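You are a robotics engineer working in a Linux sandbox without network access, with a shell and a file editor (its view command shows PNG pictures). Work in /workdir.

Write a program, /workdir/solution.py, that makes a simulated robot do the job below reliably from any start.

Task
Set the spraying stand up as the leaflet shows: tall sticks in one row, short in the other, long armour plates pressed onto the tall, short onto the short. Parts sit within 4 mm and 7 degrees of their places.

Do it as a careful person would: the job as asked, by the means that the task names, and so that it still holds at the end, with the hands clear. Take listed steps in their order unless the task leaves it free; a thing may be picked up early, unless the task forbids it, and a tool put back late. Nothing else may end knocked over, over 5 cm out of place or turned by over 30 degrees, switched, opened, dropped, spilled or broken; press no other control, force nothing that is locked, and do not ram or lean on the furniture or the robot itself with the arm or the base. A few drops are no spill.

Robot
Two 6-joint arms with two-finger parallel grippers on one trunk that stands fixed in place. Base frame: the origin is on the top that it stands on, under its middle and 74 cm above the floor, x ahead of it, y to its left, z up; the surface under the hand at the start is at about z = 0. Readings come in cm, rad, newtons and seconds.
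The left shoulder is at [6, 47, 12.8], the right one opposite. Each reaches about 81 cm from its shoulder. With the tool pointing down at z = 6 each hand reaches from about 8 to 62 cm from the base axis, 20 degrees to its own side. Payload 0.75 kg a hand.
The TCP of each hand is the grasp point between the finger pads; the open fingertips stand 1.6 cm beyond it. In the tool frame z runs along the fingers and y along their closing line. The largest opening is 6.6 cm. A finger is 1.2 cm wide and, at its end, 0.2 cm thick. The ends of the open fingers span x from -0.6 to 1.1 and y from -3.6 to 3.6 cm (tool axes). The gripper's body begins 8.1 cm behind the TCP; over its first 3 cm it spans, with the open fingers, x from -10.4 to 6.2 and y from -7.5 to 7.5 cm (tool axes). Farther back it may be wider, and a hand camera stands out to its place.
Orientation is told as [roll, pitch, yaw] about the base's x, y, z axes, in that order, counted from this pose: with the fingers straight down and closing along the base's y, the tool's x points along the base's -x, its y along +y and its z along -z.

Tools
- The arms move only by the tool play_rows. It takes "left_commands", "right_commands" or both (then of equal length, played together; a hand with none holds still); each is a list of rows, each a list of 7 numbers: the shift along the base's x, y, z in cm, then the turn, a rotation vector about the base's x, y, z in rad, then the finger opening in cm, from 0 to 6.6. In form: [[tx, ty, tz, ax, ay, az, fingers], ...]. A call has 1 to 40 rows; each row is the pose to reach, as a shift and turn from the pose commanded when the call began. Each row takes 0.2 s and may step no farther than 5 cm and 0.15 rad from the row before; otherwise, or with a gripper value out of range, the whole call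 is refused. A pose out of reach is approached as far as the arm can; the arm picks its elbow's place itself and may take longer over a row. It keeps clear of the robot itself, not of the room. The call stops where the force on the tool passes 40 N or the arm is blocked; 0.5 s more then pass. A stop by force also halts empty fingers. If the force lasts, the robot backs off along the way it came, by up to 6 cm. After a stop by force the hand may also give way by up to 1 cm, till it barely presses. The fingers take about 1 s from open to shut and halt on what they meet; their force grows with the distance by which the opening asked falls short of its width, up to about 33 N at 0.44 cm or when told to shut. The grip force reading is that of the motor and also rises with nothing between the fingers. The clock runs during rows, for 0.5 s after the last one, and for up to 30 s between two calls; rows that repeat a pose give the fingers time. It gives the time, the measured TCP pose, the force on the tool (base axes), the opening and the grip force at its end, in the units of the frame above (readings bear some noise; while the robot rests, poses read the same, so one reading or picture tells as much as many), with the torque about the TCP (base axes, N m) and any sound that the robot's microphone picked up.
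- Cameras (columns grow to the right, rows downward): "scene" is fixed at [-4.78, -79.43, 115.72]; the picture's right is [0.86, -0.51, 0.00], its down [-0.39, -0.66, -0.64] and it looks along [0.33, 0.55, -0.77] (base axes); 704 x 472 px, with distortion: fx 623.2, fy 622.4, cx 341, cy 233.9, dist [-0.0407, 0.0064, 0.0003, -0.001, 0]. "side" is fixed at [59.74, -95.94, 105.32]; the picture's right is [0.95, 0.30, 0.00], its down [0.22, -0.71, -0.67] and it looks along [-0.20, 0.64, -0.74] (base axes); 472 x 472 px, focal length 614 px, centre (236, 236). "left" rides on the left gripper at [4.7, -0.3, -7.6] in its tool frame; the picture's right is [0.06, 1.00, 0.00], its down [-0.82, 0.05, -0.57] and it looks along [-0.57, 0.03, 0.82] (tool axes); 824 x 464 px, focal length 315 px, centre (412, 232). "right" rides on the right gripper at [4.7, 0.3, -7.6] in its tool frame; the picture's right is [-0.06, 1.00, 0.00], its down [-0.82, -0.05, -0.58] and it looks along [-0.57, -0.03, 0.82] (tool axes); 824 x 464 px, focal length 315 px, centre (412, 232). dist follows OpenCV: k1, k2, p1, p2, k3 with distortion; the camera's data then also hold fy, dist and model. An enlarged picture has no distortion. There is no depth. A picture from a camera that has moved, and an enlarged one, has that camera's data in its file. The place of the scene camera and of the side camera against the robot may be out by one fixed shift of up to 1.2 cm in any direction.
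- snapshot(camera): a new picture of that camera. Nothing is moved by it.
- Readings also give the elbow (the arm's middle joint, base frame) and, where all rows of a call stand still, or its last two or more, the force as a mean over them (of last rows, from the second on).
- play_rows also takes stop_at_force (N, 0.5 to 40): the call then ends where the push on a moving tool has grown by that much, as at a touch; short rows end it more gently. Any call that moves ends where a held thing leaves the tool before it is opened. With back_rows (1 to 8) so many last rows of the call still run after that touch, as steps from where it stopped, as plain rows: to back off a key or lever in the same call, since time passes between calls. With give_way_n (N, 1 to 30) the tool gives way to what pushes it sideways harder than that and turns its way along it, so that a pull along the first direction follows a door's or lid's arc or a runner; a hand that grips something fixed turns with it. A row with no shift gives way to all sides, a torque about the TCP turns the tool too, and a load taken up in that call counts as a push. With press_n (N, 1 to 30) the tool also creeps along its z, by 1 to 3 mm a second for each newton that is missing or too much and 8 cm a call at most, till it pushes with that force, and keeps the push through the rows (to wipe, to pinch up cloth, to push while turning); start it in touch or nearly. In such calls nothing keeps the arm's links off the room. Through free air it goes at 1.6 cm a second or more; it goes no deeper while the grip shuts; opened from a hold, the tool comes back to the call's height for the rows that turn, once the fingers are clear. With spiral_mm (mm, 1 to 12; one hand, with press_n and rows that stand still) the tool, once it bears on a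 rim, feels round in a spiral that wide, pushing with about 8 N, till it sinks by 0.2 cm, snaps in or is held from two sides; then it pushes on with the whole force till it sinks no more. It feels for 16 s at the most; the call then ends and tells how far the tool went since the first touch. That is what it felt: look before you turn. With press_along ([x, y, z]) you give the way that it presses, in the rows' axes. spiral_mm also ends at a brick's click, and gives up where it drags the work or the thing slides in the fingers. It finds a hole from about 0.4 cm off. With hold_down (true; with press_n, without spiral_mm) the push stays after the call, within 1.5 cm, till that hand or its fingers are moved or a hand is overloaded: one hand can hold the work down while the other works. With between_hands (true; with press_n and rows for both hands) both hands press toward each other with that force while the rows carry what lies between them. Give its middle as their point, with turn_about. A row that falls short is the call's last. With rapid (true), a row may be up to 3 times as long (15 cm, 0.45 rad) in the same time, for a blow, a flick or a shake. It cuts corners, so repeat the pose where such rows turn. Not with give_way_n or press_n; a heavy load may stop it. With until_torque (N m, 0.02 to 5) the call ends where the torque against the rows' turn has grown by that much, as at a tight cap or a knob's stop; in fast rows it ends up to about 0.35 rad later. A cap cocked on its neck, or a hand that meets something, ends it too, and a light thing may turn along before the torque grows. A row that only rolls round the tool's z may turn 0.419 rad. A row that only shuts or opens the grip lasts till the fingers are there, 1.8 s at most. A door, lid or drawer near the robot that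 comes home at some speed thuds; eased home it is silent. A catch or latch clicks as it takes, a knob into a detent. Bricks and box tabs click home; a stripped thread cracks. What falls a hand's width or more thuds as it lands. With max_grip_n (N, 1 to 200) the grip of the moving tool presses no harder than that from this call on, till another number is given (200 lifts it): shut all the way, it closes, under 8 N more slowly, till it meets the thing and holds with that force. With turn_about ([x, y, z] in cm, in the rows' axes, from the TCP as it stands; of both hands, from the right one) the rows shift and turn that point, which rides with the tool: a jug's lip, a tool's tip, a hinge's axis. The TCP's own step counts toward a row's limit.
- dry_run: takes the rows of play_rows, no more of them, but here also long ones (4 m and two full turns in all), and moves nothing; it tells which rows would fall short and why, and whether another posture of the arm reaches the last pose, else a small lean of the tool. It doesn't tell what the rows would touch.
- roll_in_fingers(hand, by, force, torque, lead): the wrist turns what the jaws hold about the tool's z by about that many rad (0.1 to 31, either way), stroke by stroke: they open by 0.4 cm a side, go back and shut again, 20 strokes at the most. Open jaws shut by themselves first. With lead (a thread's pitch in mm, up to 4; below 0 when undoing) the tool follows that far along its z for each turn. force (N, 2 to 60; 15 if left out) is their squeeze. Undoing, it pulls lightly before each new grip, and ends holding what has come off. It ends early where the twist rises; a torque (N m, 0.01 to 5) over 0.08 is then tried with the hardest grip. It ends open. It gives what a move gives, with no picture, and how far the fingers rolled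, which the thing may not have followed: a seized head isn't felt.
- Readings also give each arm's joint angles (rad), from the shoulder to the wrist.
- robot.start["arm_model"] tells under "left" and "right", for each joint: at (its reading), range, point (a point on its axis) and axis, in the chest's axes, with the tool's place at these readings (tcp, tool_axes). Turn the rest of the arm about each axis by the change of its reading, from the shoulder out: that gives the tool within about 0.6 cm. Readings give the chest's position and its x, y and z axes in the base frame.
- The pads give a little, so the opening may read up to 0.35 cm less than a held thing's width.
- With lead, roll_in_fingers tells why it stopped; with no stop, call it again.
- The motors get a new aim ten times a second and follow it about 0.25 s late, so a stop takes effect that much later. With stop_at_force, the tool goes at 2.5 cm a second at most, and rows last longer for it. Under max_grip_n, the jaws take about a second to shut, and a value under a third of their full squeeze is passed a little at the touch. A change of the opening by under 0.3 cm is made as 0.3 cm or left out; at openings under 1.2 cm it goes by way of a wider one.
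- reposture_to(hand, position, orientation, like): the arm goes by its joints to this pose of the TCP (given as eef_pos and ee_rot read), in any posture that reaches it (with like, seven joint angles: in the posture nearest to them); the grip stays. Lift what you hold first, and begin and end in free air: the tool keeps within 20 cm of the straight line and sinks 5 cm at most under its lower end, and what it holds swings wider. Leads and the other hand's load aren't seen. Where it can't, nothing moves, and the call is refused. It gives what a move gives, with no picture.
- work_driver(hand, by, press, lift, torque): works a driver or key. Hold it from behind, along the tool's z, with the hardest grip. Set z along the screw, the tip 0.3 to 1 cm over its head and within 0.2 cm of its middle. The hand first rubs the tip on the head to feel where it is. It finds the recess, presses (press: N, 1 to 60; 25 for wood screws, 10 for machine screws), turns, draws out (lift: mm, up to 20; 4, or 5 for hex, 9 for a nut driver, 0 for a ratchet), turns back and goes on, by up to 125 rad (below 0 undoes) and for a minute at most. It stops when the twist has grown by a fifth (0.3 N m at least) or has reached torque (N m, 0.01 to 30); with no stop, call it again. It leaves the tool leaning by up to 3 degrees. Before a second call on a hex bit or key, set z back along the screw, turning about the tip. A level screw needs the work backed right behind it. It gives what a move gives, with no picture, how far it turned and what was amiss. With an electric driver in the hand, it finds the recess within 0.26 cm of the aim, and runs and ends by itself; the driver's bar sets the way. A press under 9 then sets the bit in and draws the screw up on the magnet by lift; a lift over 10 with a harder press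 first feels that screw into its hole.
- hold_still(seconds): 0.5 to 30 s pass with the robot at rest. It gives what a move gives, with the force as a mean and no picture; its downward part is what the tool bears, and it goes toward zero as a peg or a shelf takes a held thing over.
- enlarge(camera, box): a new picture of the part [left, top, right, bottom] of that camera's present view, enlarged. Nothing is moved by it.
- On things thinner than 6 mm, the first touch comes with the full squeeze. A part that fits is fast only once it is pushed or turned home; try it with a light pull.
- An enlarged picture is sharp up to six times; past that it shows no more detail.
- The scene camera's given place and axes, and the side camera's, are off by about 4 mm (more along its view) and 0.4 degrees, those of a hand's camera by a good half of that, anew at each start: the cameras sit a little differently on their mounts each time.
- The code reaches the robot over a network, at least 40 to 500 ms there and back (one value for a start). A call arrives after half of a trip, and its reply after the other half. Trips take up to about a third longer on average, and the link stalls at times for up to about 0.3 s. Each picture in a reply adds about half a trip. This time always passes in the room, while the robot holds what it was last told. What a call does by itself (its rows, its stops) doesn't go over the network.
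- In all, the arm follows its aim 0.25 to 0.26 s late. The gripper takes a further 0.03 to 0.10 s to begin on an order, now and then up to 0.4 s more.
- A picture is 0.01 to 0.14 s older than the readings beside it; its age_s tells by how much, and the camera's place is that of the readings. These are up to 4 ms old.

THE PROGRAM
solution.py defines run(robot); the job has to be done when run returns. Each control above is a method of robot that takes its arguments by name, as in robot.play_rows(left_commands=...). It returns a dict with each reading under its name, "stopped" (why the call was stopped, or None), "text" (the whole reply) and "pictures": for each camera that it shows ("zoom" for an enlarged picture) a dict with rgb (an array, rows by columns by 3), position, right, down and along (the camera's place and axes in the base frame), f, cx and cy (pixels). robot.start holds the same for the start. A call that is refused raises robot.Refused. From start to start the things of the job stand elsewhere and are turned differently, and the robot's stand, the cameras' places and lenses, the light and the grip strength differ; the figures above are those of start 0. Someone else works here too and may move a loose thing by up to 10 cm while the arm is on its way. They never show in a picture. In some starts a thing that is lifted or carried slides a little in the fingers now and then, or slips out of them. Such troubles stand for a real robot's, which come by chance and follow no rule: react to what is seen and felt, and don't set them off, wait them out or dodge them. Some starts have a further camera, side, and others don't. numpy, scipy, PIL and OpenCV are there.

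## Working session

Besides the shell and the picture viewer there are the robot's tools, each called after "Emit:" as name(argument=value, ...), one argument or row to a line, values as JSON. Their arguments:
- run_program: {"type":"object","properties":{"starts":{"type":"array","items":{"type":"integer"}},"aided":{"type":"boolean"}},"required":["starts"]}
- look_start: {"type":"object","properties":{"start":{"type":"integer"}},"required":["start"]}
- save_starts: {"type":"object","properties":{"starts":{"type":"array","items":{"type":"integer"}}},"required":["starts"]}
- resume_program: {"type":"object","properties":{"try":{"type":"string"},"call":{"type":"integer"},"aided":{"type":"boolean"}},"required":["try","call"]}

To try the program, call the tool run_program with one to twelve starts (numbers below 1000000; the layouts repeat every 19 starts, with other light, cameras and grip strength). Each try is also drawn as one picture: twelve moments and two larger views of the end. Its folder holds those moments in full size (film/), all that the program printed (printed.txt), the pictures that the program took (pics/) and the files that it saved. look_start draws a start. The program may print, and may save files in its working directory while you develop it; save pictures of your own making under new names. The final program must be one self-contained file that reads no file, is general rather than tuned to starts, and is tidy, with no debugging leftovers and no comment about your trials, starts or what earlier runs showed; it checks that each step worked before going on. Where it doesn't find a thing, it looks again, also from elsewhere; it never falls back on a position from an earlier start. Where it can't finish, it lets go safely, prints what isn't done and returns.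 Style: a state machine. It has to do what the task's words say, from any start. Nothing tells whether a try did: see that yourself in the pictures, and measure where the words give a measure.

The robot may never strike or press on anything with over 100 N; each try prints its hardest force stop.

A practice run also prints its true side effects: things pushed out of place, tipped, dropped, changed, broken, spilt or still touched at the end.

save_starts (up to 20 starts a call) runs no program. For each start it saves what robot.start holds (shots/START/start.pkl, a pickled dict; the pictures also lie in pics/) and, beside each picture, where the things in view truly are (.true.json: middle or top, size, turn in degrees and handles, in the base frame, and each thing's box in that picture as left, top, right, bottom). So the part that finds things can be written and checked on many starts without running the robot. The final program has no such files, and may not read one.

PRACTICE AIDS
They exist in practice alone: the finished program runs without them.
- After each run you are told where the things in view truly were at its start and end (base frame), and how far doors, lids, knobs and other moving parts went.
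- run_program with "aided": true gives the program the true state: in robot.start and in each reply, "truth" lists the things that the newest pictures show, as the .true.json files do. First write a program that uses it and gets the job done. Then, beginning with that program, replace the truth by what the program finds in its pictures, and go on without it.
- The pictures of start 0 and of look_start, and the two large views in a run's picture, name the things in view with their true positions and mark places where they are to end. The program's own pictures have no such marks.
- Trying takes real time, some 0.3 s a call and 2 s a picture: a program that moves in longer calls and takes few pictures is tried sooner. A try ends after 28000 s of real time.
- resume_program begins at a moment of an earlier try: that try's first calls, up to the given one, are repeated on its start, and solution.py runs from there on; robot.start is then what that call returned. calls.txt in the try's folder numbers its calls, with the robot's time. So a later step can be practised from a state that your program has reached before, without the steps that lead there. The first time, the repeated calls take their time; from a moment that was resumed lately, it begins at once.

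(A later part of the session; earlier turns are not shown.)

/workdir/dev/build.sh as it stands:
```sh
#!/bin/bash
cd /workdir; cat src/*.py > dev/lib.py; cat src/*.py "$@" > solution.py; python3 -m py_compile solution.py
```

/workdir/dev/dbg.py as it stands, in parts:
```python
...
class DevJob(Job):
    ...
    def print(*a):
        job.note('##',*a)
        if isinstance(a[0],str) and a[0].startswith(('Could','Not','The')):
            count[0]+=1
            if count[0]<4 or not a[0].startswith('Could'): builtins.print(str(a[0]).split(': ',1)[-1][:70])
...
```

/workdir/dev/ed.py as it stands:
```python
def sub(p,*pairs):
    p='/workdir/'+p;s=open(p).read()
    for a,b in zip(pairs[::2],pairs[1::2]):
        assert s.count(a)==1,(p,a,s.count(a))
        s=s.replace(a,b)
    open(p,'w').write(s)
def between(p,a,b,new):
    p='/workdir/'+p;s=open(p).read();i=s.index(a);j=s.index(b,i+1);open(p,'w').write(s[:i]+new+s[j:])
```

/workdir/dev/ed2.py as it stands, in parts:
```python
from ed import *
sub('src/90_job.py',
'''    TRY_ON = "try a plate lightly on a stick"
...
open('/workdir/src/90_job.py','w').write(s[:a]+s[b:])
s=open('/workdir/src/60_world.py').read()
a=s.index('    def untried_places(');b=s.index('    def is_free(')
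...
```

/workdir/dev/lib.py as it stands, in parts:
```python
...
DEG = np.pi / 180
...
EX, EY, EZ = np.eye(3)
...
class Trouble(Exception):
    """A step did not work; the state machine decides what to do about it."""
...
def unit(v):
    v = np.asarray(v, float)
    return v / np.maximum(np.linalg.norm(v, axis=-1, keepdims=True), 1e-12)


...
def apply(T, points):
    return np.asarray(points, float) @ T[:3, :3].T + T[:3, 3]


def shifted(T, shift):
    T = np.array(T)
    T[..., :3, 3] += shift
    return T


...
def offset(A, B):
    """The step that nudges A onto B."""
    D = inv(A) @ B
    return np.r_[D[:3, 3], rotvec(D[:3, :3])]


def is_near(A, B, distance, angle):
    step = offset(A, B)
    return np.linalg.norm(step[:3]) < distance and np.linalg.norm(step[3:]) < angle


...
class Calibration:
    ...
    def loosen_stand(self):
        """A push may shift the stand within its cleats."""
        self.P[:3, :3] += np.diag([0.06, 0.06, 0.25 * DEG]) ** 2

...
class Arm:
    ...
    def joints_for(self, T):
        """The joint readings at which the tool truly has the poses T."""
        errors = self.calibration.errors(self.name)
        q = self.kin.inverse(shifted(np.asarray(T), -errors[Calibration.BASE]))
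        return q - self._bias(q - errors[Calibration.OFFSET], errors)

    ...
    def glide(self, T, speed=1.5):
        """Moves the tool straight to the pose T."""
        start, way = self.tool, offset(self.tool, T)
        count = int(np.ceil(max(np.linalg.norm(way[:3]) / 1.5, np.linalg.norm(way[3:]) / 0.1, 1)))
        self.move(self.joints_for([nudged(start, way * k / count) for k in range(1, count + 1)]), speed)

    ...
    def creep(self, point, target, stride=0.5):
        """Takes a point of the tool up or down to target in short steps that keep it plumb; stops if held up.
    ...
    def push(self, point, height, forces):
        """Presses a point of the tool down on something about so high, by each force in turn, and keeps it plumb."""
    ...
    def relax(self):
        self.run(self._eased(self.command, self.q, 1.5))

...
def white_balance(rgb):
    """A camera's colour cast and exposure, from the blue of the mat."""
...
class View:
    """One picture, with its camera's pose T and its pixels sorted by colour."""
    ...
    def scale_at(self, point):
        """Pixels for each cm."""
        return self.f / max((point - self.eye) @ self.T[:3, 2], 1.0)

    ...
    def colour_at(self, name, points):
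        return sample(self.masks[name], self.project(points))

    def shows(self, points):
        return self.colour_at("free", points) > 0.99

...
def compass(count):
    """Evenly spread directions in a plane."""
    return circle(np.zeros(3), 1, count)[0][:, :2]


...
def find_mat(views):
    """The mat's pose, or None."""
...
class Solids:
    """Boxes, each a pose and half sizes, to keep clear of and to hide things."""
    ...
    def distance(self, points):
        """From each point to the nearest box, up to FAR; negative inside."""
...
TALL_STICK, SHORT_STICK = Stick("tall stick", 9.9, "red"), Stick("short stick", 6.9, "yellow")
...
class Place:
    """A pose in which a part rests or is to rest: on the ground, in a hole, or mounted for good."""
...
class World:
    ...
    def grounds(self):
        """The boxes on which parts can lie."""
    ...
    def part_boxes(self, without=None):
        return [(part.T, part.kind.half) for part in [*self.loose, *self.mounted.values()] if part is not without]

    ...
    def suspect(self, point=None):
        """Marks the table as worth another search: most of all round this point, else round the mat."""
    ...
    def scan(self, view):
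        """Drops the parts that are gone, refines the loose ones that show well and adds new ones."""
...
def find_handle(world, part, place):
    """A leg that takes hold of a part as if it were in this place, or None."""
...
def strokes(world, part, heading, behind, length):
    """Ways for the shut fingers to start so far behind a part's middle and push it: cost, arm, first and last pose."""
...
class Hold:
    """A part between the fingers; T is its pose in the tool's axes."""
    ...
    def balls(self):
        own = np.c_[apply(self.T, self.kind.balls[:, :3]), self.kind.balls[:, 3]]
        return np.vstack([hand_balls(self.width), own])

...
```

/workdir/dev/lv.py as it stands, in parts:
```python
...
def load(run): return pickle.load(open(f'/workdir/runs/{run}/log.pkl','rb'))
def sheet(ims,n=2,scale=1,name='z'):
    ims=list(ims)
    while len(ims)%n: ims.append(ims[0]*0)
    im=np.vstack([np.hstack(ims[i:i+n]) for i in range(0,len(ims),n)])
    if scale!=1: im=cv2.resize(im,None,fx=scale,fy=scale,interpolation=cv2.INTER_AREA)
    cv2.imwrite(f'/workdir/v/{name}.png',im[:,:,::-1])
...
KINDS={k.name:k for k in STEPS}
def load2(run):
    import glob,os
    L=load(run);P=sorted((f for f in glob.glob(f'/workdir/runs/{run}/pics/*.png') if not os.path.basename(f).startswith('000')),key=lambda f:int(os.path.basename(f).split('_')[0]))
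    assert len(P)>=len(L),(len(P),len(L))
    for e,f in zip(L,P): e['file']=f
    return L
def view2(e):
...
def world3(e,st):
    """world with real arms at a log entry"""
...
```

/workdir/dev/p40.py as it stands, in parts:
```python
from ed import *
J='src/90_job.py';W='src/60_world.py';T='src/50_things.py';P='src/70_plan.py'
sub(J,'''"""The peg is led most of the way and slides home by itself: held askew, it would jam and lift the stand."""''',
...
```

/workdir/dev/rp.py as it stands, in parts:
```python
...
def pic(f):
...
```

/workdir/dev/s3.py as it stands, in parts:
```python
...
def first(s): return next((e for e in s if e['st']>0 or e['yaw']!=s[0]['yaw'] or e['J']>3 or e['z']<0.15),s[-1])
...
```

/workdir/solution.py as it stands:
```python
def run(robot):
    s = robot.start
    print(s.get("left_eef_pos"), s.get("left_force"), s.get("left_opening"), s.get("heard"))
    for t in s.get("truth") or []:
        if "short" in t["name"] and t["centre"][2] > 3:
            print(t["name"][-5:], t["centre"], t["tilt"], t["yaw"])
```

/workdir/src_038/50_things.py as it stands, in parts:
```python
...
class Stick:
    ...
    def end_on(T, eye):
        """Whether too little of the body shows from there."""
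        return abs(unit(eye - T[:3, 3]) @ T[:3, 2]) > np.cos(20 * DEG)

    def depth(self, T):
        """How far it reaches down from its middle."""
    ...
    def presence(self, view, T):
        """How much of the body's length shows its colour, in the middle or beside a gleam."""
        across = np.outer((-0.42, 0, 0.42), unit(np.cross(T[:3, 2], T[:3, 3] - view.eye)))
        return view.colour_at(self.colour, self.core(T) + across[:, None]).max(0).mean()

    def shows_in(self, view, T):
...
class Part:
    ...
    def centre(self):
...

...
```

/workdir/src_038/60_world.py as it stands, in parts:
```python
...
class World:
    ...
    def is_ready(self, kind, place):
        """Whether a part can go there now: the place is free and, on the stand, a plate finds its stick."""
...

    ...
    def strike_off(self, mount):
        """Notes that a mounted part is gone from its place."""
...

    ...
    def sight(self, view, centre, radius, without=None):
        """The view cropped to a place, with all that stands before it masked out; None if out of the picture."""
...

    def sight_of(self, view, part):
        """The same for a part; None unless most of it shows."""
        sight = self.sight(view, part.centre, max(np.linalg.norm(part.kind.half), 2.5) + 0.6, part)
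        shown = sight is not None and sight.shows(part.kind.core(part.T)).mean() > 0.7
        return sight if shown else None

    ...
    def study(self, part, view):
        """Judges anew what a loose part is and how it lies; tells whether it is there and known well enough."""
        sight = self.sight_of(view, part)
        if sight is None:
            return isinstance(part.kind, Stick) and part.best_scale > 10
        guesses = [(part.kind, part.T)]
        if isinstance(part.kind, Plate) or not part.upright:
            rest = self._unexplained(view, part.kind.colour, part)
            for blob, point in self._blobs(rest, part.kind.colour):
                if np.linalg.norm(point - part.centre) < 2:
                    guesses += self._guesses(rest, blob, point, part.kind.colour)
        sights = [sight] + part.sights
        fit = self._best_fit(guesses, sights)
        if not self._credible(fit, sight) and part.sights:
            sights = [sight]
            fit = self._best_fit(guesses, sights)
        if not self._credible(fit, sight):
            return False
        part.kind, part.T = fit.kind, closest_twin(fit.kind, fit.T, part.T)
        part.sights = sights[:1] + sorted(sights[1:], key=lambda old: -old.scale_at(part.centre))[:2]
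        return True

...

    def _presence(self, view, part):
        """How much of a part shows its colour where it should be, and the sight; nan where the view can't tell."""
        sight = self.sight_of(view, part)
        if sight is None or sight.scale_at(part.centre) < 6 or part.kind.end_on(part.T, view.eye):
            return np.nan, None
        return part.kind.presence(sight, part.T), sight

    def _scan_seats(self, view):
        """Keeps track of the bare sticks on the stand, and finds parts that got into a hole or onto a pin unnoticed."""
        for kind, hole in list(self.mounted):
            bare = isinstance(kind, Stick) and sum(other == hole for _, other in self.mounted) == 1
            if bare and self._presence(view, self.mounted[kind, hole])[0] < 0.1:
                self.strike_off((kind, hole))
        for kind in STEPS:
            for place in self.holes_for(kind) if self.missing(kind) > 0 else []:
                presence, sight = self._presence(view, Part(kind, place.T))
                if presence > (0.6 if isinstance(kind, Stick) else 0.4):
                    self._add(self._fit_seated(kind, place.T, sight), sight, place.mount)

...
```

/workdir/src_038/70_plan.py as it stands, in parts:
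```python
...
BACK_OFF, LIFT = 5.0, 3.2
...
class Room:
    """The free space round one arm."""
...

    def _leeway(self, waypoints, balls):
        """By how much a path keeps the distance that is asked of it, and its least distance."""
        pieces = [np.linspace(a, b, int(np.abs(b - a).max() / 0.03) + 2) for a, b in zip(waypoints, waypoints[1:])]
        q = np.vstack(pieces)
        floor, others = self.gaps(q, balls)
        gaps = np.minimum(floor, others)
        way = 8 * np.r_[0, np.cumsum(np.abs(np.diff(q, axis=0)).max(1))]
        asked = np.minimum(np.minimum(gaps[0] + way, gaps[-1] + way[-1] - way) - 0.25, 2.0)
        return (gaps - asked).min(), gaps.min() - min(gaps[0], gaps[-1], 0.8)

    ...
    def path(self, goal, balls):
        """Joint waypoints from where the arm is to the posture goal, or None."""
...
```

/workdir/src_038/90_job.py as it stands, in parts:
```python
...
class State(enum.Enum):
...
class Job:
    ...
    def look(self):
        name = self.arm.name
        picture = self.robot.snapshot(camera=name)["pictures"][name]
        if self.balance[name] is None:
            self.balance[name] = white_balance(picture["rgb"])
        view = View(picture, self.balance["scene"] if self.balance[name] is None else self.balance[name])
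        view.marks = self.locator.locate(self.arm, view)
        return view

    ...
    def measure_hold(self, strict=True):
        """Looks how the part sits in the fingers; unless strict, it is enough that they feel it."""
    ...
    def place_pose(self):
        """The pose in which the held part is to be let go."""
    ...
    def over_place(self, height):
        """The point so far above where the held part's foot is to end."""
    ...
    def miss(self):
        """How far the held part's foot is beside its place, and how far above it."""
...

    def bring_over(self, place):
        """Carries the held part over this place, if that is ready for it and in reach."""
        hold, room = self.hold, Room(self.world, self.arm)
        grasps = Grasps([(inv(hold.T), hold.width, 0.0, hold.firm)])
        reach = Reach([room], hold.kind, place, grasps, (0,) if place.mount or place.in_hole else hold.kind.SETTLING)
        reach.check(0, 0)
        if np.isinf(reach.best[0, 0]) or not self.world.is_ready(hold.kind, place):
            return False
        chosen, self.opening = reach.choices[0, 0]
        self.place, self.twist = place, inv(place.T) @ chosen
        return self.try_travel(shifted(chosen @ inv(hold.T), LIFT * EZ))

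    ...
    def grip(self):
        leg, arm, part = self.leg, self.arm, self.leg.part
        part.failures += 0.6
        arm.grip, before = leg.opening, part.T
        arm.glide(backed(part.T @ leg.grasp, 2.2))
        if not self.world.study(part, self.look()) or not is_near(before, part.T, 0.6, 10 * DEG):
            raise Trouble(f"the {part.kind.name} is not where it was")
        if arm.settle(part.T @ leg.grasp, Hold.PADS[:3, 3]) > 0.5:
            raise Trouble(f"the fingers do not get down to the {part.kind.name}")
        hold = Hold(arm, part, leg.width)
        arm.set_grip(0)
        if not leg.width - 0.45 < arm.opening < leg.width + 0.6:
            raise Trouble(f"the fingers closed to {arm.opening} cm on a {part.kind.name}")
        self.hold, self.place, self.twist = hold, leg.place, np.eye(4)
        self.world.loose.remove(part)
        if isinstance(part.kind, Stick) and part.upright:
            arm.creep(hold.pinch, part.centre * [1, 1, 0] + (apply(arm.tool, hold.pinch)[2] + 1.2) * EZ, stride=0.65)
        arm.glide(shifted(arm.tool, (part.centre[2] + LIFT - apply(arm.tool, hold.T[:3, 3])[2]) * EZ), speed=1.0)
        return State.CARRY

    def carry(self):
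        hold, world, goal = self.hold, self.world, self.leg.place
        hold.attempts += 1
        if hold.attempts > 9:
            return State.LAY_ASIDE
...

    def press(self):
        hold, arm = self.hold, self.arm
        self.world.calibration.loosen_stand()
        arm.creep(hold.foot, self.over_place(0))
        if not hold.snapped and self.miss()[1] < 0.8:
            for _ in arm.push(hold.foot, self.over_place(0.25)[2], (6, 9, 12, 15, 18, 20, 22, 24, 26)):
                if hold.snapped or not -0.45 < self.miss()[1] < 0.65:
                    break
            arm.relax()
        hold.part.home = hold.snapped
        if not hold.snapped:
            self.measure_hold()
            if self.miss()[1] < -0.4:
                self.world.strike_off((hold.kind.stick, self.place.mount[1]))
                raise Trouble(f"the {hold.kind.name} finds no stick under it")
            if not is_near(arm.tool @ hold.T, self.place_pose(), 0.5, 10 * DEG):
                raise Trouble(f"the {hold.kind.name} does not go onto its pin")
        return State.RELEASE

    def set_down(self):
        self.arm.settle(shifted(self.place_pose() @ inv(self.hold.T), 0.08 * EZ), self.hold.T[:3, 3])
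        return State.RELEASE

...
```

```bash
cd /workdir/dev; cat > w5.py <<'E'
from lv import *
L=load2('037_start3');ims=[]
for n in range(49,len(L)):
    e=L[n];v=view2(e);im=v.raw.copy()
    tr=[(apply(inv(e['mat']),t['centre']),t['yaw']) for t in e['truth'] or [] if 'tall' in t['name'] and t['tilt']>40]
    print(n,e['state'],e['arm'],e['marks'],tr,[apply(inv(e['mat']),T[:3,3]) for k,T in e['loose'] if k=='tall stick'])
    ims.append(im)
print(apply(inv(L[-1]['mat']),L[-1]['leaflet'][:3,3]),apply(inv(L[-1]['mat']),L[-1]['stand'][:3,3]))
sheet(ims[1:],2,0.8,'sheet')
E
python3 w5.py
```

```text
49 CHECK right 216 [(array([16.68, -2.15,  0.6 ]), -177.0)] [array([16.85, -1.44,  0.59])]
50 SHOVE right 56 [(array([16.68, -2.15,  0.6 ]), -177.0)] [array([16.85, -1.44,  0.59])]
51 SHOVE right 49 [(array([16.62,  2.76,  0.6 ]), -179.0)] []
52 SEARCH right 197 [(array([16.62,  2.76,  0.6 ]), -179.0)] []
53 SHOVE right 160 [(array([16.62,  2.76,  0.6 ]), -179.0)] [array([16.63,  3.5 ,  0.6 ])]
54 SHOVE right 131 [(array([16.64,  4.25,  0.6 ]), -176.0)] []
55 RECOVER right 165 [(array([16.64,  4.25,  0.6 ]), -176.0)] []
56 RECOVER right 188 [(array([16.64,  4.25,  0.6 ]), -176.0)] []
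57 RECOVER right 297 [(array([16.64,  4.25,  0.6 ]), -176.0)] []
[17.38  5.52  0.  ] [6.05 0.05 0.  ]
```

View /workdir/v/sheet.png

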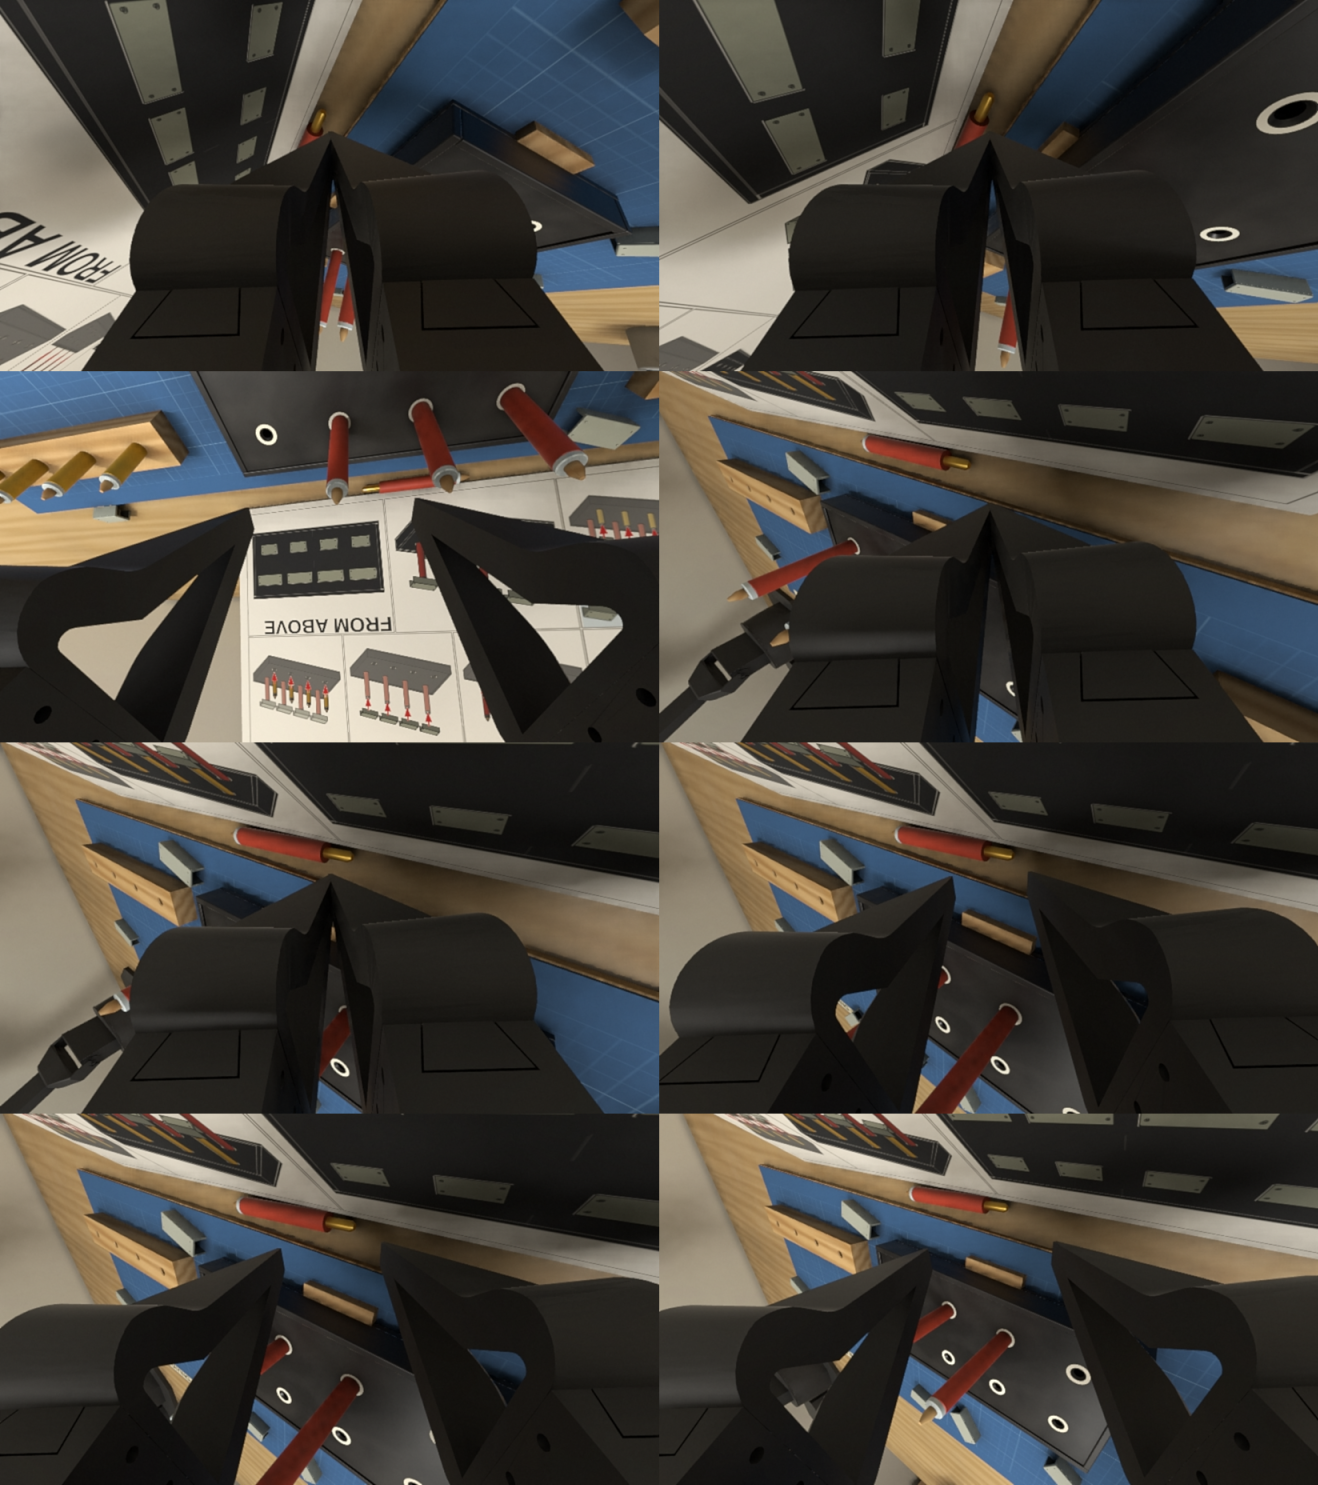

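```bash
cd /workdir/dev; cat > w6.py <<'E'
from lv import *
import lib
L=load2('037_start3');e=L[55];v=view2(e);w,a=world3(e,3);w.suspect();w.scan(v)
p=[p for p in w.loose if p.kind is TALL_STICK][0];print(apply(inv(w.mat),p.centre),p.T[:3,2],p.centre,w.mat[:3,3])
kind=p.kind;axis=unit(p.T[:3,2]*[1,1,0])
things=Solids(w.grounds()[2:]+w.part_boxes(p))
for line,half,length in[(axis,kind.half[2],7.),(axis,kind.half[2],3.5),(np.cross(EZ,axis),.6,1.1)]:
    for way in(-1,1):
        h=way*line;sw=apply(p.T,kind.balls[:,:3])+np.linspace(0,length,8)[:,None,None]*h
        S=list(strokes(w,p,h,half+.9,length+.55));print(h,length,things.distance(sw).min().round(2),find_handle(w,p,Place(shifted(p.T,length*h))) is not None,len(S),min([s[0] for s in S],default=None))
for dy in range(0,24,3): print(dy,[find_handle(w,p,Place(shifted(p.T,(dx,dy,0)))) is not None for dx in(0,-.4,-.8)])
print([(q.kind.name,apply(inv(w.mat),q.centre)) for q in w.loose])
E
python3 w6.py
```

```text
[16.74  4.92  0.6 ] [-0.08  1.   -0.  ] [52.2   5.57  0.6 ] [35.5  0.5  0. ]
[ 0.08 -1.    0.  ] 7.0 3.83 False 1 3.4301676763861644
[-0.08  1.   -0.  ] 7.0 1.92 False 0 None
[ 0.08 -1.    0.  ] 3.5 3.83 False 35 1.0972572906570046
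[-0.08  1.   -0.  ] 3.5 3.3 False 0 None
[ 1.    0.08 -0.  ] 1.1 3.84 False 2 3.1490913179088897
[-1.   -0.08  0.  ] 1.1 2.74 False 0 None
0 [False, False, False]
3 [False, False, False]
6 [False, False, False]
9 [False, False, False]
12 [False, False, False]
15 [False, False, False]
18 [False, False, False]
21 [True, False, False]
[('short stick', array([  8.6 , -34.06,   4.64])), ('short stick', array([  8.6 , -29.04,   4.61])), ('short stick', array([  8.58, -24.  ,   4.65])), ('short stick', array([  8.62, -18.98,   4.6 ])), ('long plate', array([-8.54,  1.45,  1.43])), ('short plate', array([-9.44,  8.84,  1.43])), ('long plate', array([-12.87,  22.35,   1.41])), ('long plate', array([-3.91, 37.82,  1.43])), ('short plate', array([-11.56, -25.15,   1.42])), ('short plate', array([ 16.07, -30.42,   1.  ])), ('long plate', array([12.9 , 16.06,  1.44])), ('short plate', array([-5.16, -9.98,  1.43])), ('tall stick', array([16.74,  4.92,  0.6 ]))]
```

```bash
cd /workdir/dev; cat > e6.py <<'E'
from ed import *
sub('src/50_things.py',
'''        """How much of the body's length shows its colour, in the middle or beside a gleam."""
        across = np.outer((-0.42, 0, 0.42), unit(np.cross(T[:3, 2], T[:3, 3] - view.eye)))
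        return view.colour_at(self.colour, self.core(T) + across[:, None]).max(0).mean()
''','''        """How much of the body's visible length shows its colour, in the middle or beside a gleam."""
        core, across = self.core(T), np.outer((-0.42, 0, 0.42), unit(np.cross(T[:3, 2], T[:3, 3] - view.eye)))
        visible = view.shows(core)
        return view.colour_at(self.colour, core + across[:, None]).max(0) @ visible / max(visible.sum(), 1)
''',
'np.cos(20 * DEG)\n\n    def depth','np.cos(14 * DEG)\n\n    def depth')
sub('src/60_world.py',
'''    def sight_of(self, view, part):
        """The same for a part; None unless most of it shows."""''',
'''    def sight_of(self, view, part, share=0.7):
        """The same for a part; None unless this share of it shows."""''',
'''sight.shows(part.kind.core(part.T)).mean() > 0.7''','''sight.shows(part.kind.core(part.T)).mean() > share''',
'''    def _presence(self, view, part):''','''    def _presence(self, view, part, share=0.7):''',
'''        sight = self.sight_of(view, part)
        if sight is None or sight.scale_at(part.centre) < 6''','''        sight = self.sight_of(view, part, share)
        if sight is None or sight.scale_at(part.centre) < 6''',
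'''self.mounted[kind, hole])[0] < 0.1:''','''self.mounted[kind, hole], share=0.45)[0] < 0.28:''')
sub('src/70_plan.py',
'''    def _leeway(self, waypoints, balls):''',
'''    def way_up(self, hold, rise):
        """Tool poses that lift a held part so far: straight up or, from under an overhang, aside first."""
        tool, ways = self.arm.tool, [(EZ * rise,)]
        ways += [(EZ, np.r_[aside, 1.2], np.r_[aside, rise]) for length in (1.5, 3.0) for aside in length * compass(12)]

        def merit(way):
            corners = np.vstack([0.8 * EZ, way, way[-1] + LIFT * EZ])
            shifts = np.vstack([np.linspace(a, b, 8) for a, b in zip(corners, corners[1:])])
            q = self.arm.joints_for([shifted(tool, shift) for shift in shifts])
            gaps = np.nan_to_num(self.gaps(q, hold.balls())[1], nan=-9.0)
            return min(gaps.min(), 0.5) + 0.3 * min(gaps[-8:].min(), 1.0) - 0.08 * np.linalg.norm(way[-1][:2])

        return [shifted(tool, shift) for shift in max(ways, key=merit)]

    def _leeway(self, waypoints, balls):''')
sub('src/90_job.py',
'''        if isinstance(part.kind, Stick) and part.upright:
            arm.creep(hold.pinch, part.centre * [1, 1, 0] + (apply(arm.tool, hold.pinch)[2] + 1.2) * EZ, stride=0.65)
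        arm.glide(shifted(arm.tool, (part.centre[2] + LIFT - apply(arm.tool, hold.T[:3, 3])[2]) * EZ), speed=1.0)
        return State.CARRY
''','''        if isinstance(part.kind, Stick) and part.upright:
            arm.creep(hold.pinch, part.centre * [1, 1, 0] + (apply(arm.tool, hold.pinch)[2] + 1.2) * EZ, stride=0.65)
            way = [shifted(arm.tool, (part.centre[2] + LIFT - apply(arm.tool, hold.T[:3, 3])[2]) * EZ)]
        else:
            way = Room(self.world, arm).way_up(hold, part.centre[2] + LIFT - apply(arm.tool, hold.T[:3, 3])[2])
        for tool in way:
            arm.glide(tool, speed=1.0)
        return State.CARRY
''')
between('src/90_job.py','    def press(self):','    def set_down(self):',
'''    def press(self):
        hold, arm = self.hold, self.arm
        self.world.calibration.loosen_stand()
        arm.creep(hold.foot, self.over_place(0))
        if not hold.snapped:
            self.check_on_pin()
            for _ in arm.push(hold.foot, self.over_place(0.25)[2], (6, 9, 12, 15, 18, 20, 22, 24, 26)):
                if hold.snapped or not -0.45 < self.miss()[1] < 0.65:
                    break
            arm.relax()
        if not hold.snapped:
            self.check_on_pin()
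        hold.part.home = hold.snapped
        return State.RELEASE

''')
sub('src/90_job.py','''    def bring_over(self, place):''','''    def check_on_pin(self):
        """Looks whether the held plate sits squarely on its stick."""
        hold = self.hold
        self.world.scan(self.measure_hold())
        if self.miss()[1] < -0.4:
            self.world.strike_off((hold.kind.stick, self.place.mount[1]))
        if not self.world.is_ready(hold.kind, self.place):
            raise Trouble(f"the {hold.kind.name} finds no stick under it")
        if not is_near(self.arm.tool @ hold.T, self.place_pose(), 0.5, 10 * DEG):
            raise Trouble(f"the {hold.kind.name} does not go onto its pin")

    def bring_over(self, place):''')
E
python3 e6.py; cd ..; dev/build.sh dev/dbg.py dev/stop.py; awk 'length>120{print FILENAME": "FNR": "length}' src/*.py; cd dev; cat > w7.py <<'E'
from lv import *
import re,glob,os
# way_up on logged grips
n=0;t0=time.time()
for d in sorted(glob.glob('/workdir/runs/034_start*')+glob.glob('/workdir/runs/032_start*')+glob.glob('/workdir/runs/033_start*')):
    if not os.path.exists(d+'/log.pkl'): continue
    L=pickle.load(open(d+'/log.pkl','rb'));st=int(d.split('start')[-1])
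    for e0,e in zip(L,L[1:]):
        if e0['state']=='GRIP' and e['state']=='CARRY' and e['hold']:
            k=KINDS[e['hold'][0]];P=e0['target'][1]
            if isinstance(k,Stick) and P[2,2]>.7: continue
            w,a=world3(e,st);a.q=a.joints_for(shifted(a.tool,(P[2,3]-(a.tool@e['hold'][1])[2,3])*EZ));h=Hold(a,Part(k,a.tool@e['hold'][1]),e['hold'][2])
            W=Room(w,a).way_up(h,LIFT);n+=1
            if len(W)>1: print(d[-12:],k.name,apply(inv(w.calibration.stand),P[:3,3]),W[-1][:3,3]-a.tool[:3,3])
print(n,(time.time()-t0)/n)
E
python3 w7.py
```

```text
/033_start76 tall stick [-1.51 -2.34  3.86] [-1.3  -0.75  3.2 ]
/033_start84 short stick [-5.82  7.61  3.85] [0.  1.5 3.2]
/033_start96 tall stick [-2.59  6.26  3.82] [-0.75 -1.3   3.2 ]
034_start100 tall stick [12.67  1.45  0.57] [0.  1.5 3.2]
257 0.10618996898487848
```

```bash
cd /workdir/dev; cat > e7.py <<'E'
from ed import *
sub('src/90_job.py',
'''            way = [shifted(arm.tool, (part.centre[2] + LIFT - apply(arm.tool, hold.T[:3, 3])[2]) * EZ)]
        else:
            way = Room(self.world, arm).way_up(hold, part.centre[2] + LIFT - apply(arm.tool, hold.T[:3, 3])[2])
        for tool in way:
''','''        for tool in Room(self.world, arm).way_up(hold, part.centre[2] + LIFT - apply(arm.tool, hold.T[:3, 3])[2]):
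''')
E
python3 e7.py; cd ..; dev/build.sh dev/dbg.py dev/stop.py; cd dev; sed -i 's/if isinstance(k,Stick) and P\[2,2\]>.7: continue/if not(isinstance(k,Stick) and P[2,2]>.7): continue/; s/(P\[2,3\]-(a.tool/(1.2+P[2,3]-(a.tool/; s/way_up(h,LIFT)/way_up(h,LIFT-1.2)/' w7.py; python3 w7.py | tail -20
```

```text
229 0.10403247066980886
```

```bash
cd /workdir/dev; cat > w8.py <<'E'
from rp import *
D=sorted(glob.glob('/workdir/runs/03[0148]_start*'));no=0;R=[]
for d in D:
    P={c:pic(f'{d}/pics/000_{c}.png') for c in('scene','side') if os.path.exists(f'{d}/pics/000_{c}.png')}
    no+='side' not in P
    V={c:View(p,white_balance(p['rgb'])) for c,p in P.items()}
    a,b=find_mat(list(V.values())),find_mat([V['scene']])
    R.append(None if b is None else offset(a,b)[[0,1,5]]*[1,1,57.3])
    if b is None or np.abs(R[-1]).max()>1.2: print(d[-12:],R[-1])
print(len(D),'without side',no,np.abs([r for r in R if r is not None]).max(0))
E
time python3 w8.py; cd ..; dev/build.sh dev/dbg.py dev/fault2.py
```

```text
Traceback (most recent call last):
  File "/workdir/dev/w8.py", line 6, in <module>
    V={c:View(p,white_balance(p['rgb'])) for c,p in P.items()}
         ~~~~^^^^^^^^^^^^^^^^^^^^^^^^^^^
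  File "/workdir/dev/lib.py", line 523, in __init__
    logs = log_colours(rgb) - balance
           ~~~~~~~~~~~~~~~~~^~~~~~~~~
TypeError: unsupported operand type(s) for -: 'float' and 'NoneType'

real	1m37.958s
user	1m36.949s
sys	0m0.502s
```

```bash
cd /workdir/dev; cat > w8.py <<'E'
from rp import *
D=sorted(glob.glob('/workdir/runs/03[0148]_start*'));no=0;R=[]
for d in D:
    P={c:pic(f'{d}/pics/000_{c}.png') for c in('scene','side') if os.path.exists(f'{d}/pics/000_{c}.png')}
    no+='side' not in P;B={c:white_balance(p['rgb']) for c,p in P.items()}
    if any(b is None for b in B.values()): print(d,{c:b is not None for c,b in B.items()});sheet([cv2.resize(p['rgb'],(600,402)) for p in P.values()],2,1,'sheet');continue
    V={c:View(p,B[c]) for c,p in P.items()}
    a,b=find_mat(list(V.values())),find_mat([V['scene']])
    R.append(None if b is None else offset(a,b)[[0,1,5]]*[1,1,57.3])
    if b is None or np.abs(R[-1]).max()>1.2: print(d[-12:],R[-1])
print(len(D),'without side',no,np.abs([r for r in R if r is not None]).max(0))
E
time python3 w8.py
```

```text
/workdir/runs/038_start135 {'scene': True, 'side': False}
48 without side 0 [1. 1. 1.]
real	1m44.301s
user	1m41.172s
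sys	0m0.550s
```

View /workdir/v/sheet.png

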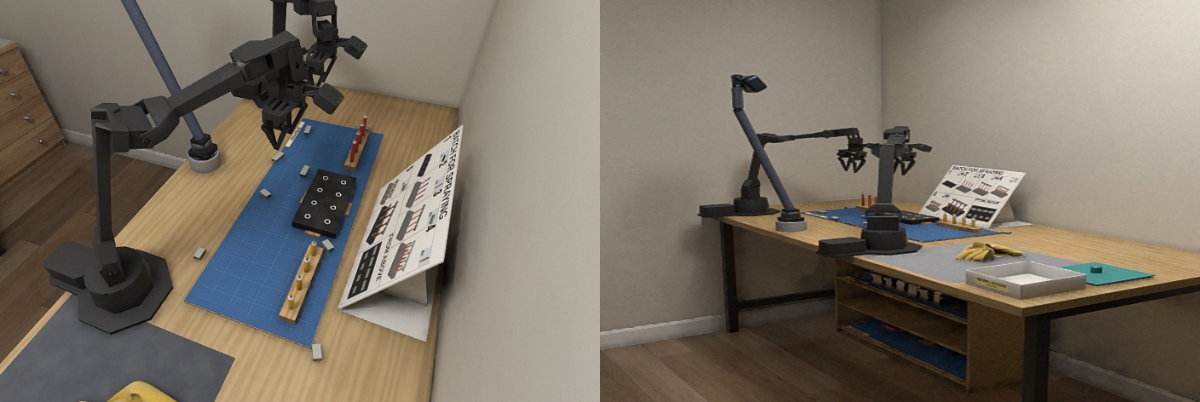

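```bash
cd /workdir/dev; cat > e8.py <<'E'
from ed import *
sub('src/90_job.py',
'''        view = View(picture, self.balance["scene"] if self.balance[name] is None else self.balance[name])
''','''        view = View(picture, next(cast for cast in (self.balance[name], *self.balance.values()) if cast is not None))
''')
E
python3 e8.py; cd ..; dev/build.sh dev/dbg.py dev/fault2.py; awk 'length>120{print FILENAME": "FNR": "length}' src/*.py; grep -n "way_up\|check_on_pin" src/*.py; tail -3 solution.py
```

```text
src/70_plan.py:84:    def way_up(self, hold, rise):
src/90_job.py:161:    def check_on_pin(self):
src/90_job.py:354:        for tool in Room(self.world, arm).way_up(hold, part.centre[2] + LIFT - apply(arm.tool, hold.T[:3, 3])[2]):
src/90_job.py:403:            self.check_on_pin()
src/90_job.py:409:            self.check_on_pin()
        return super().step(state)
DevJob=FaultJob
Job.MAX_TROUBLES=20
```

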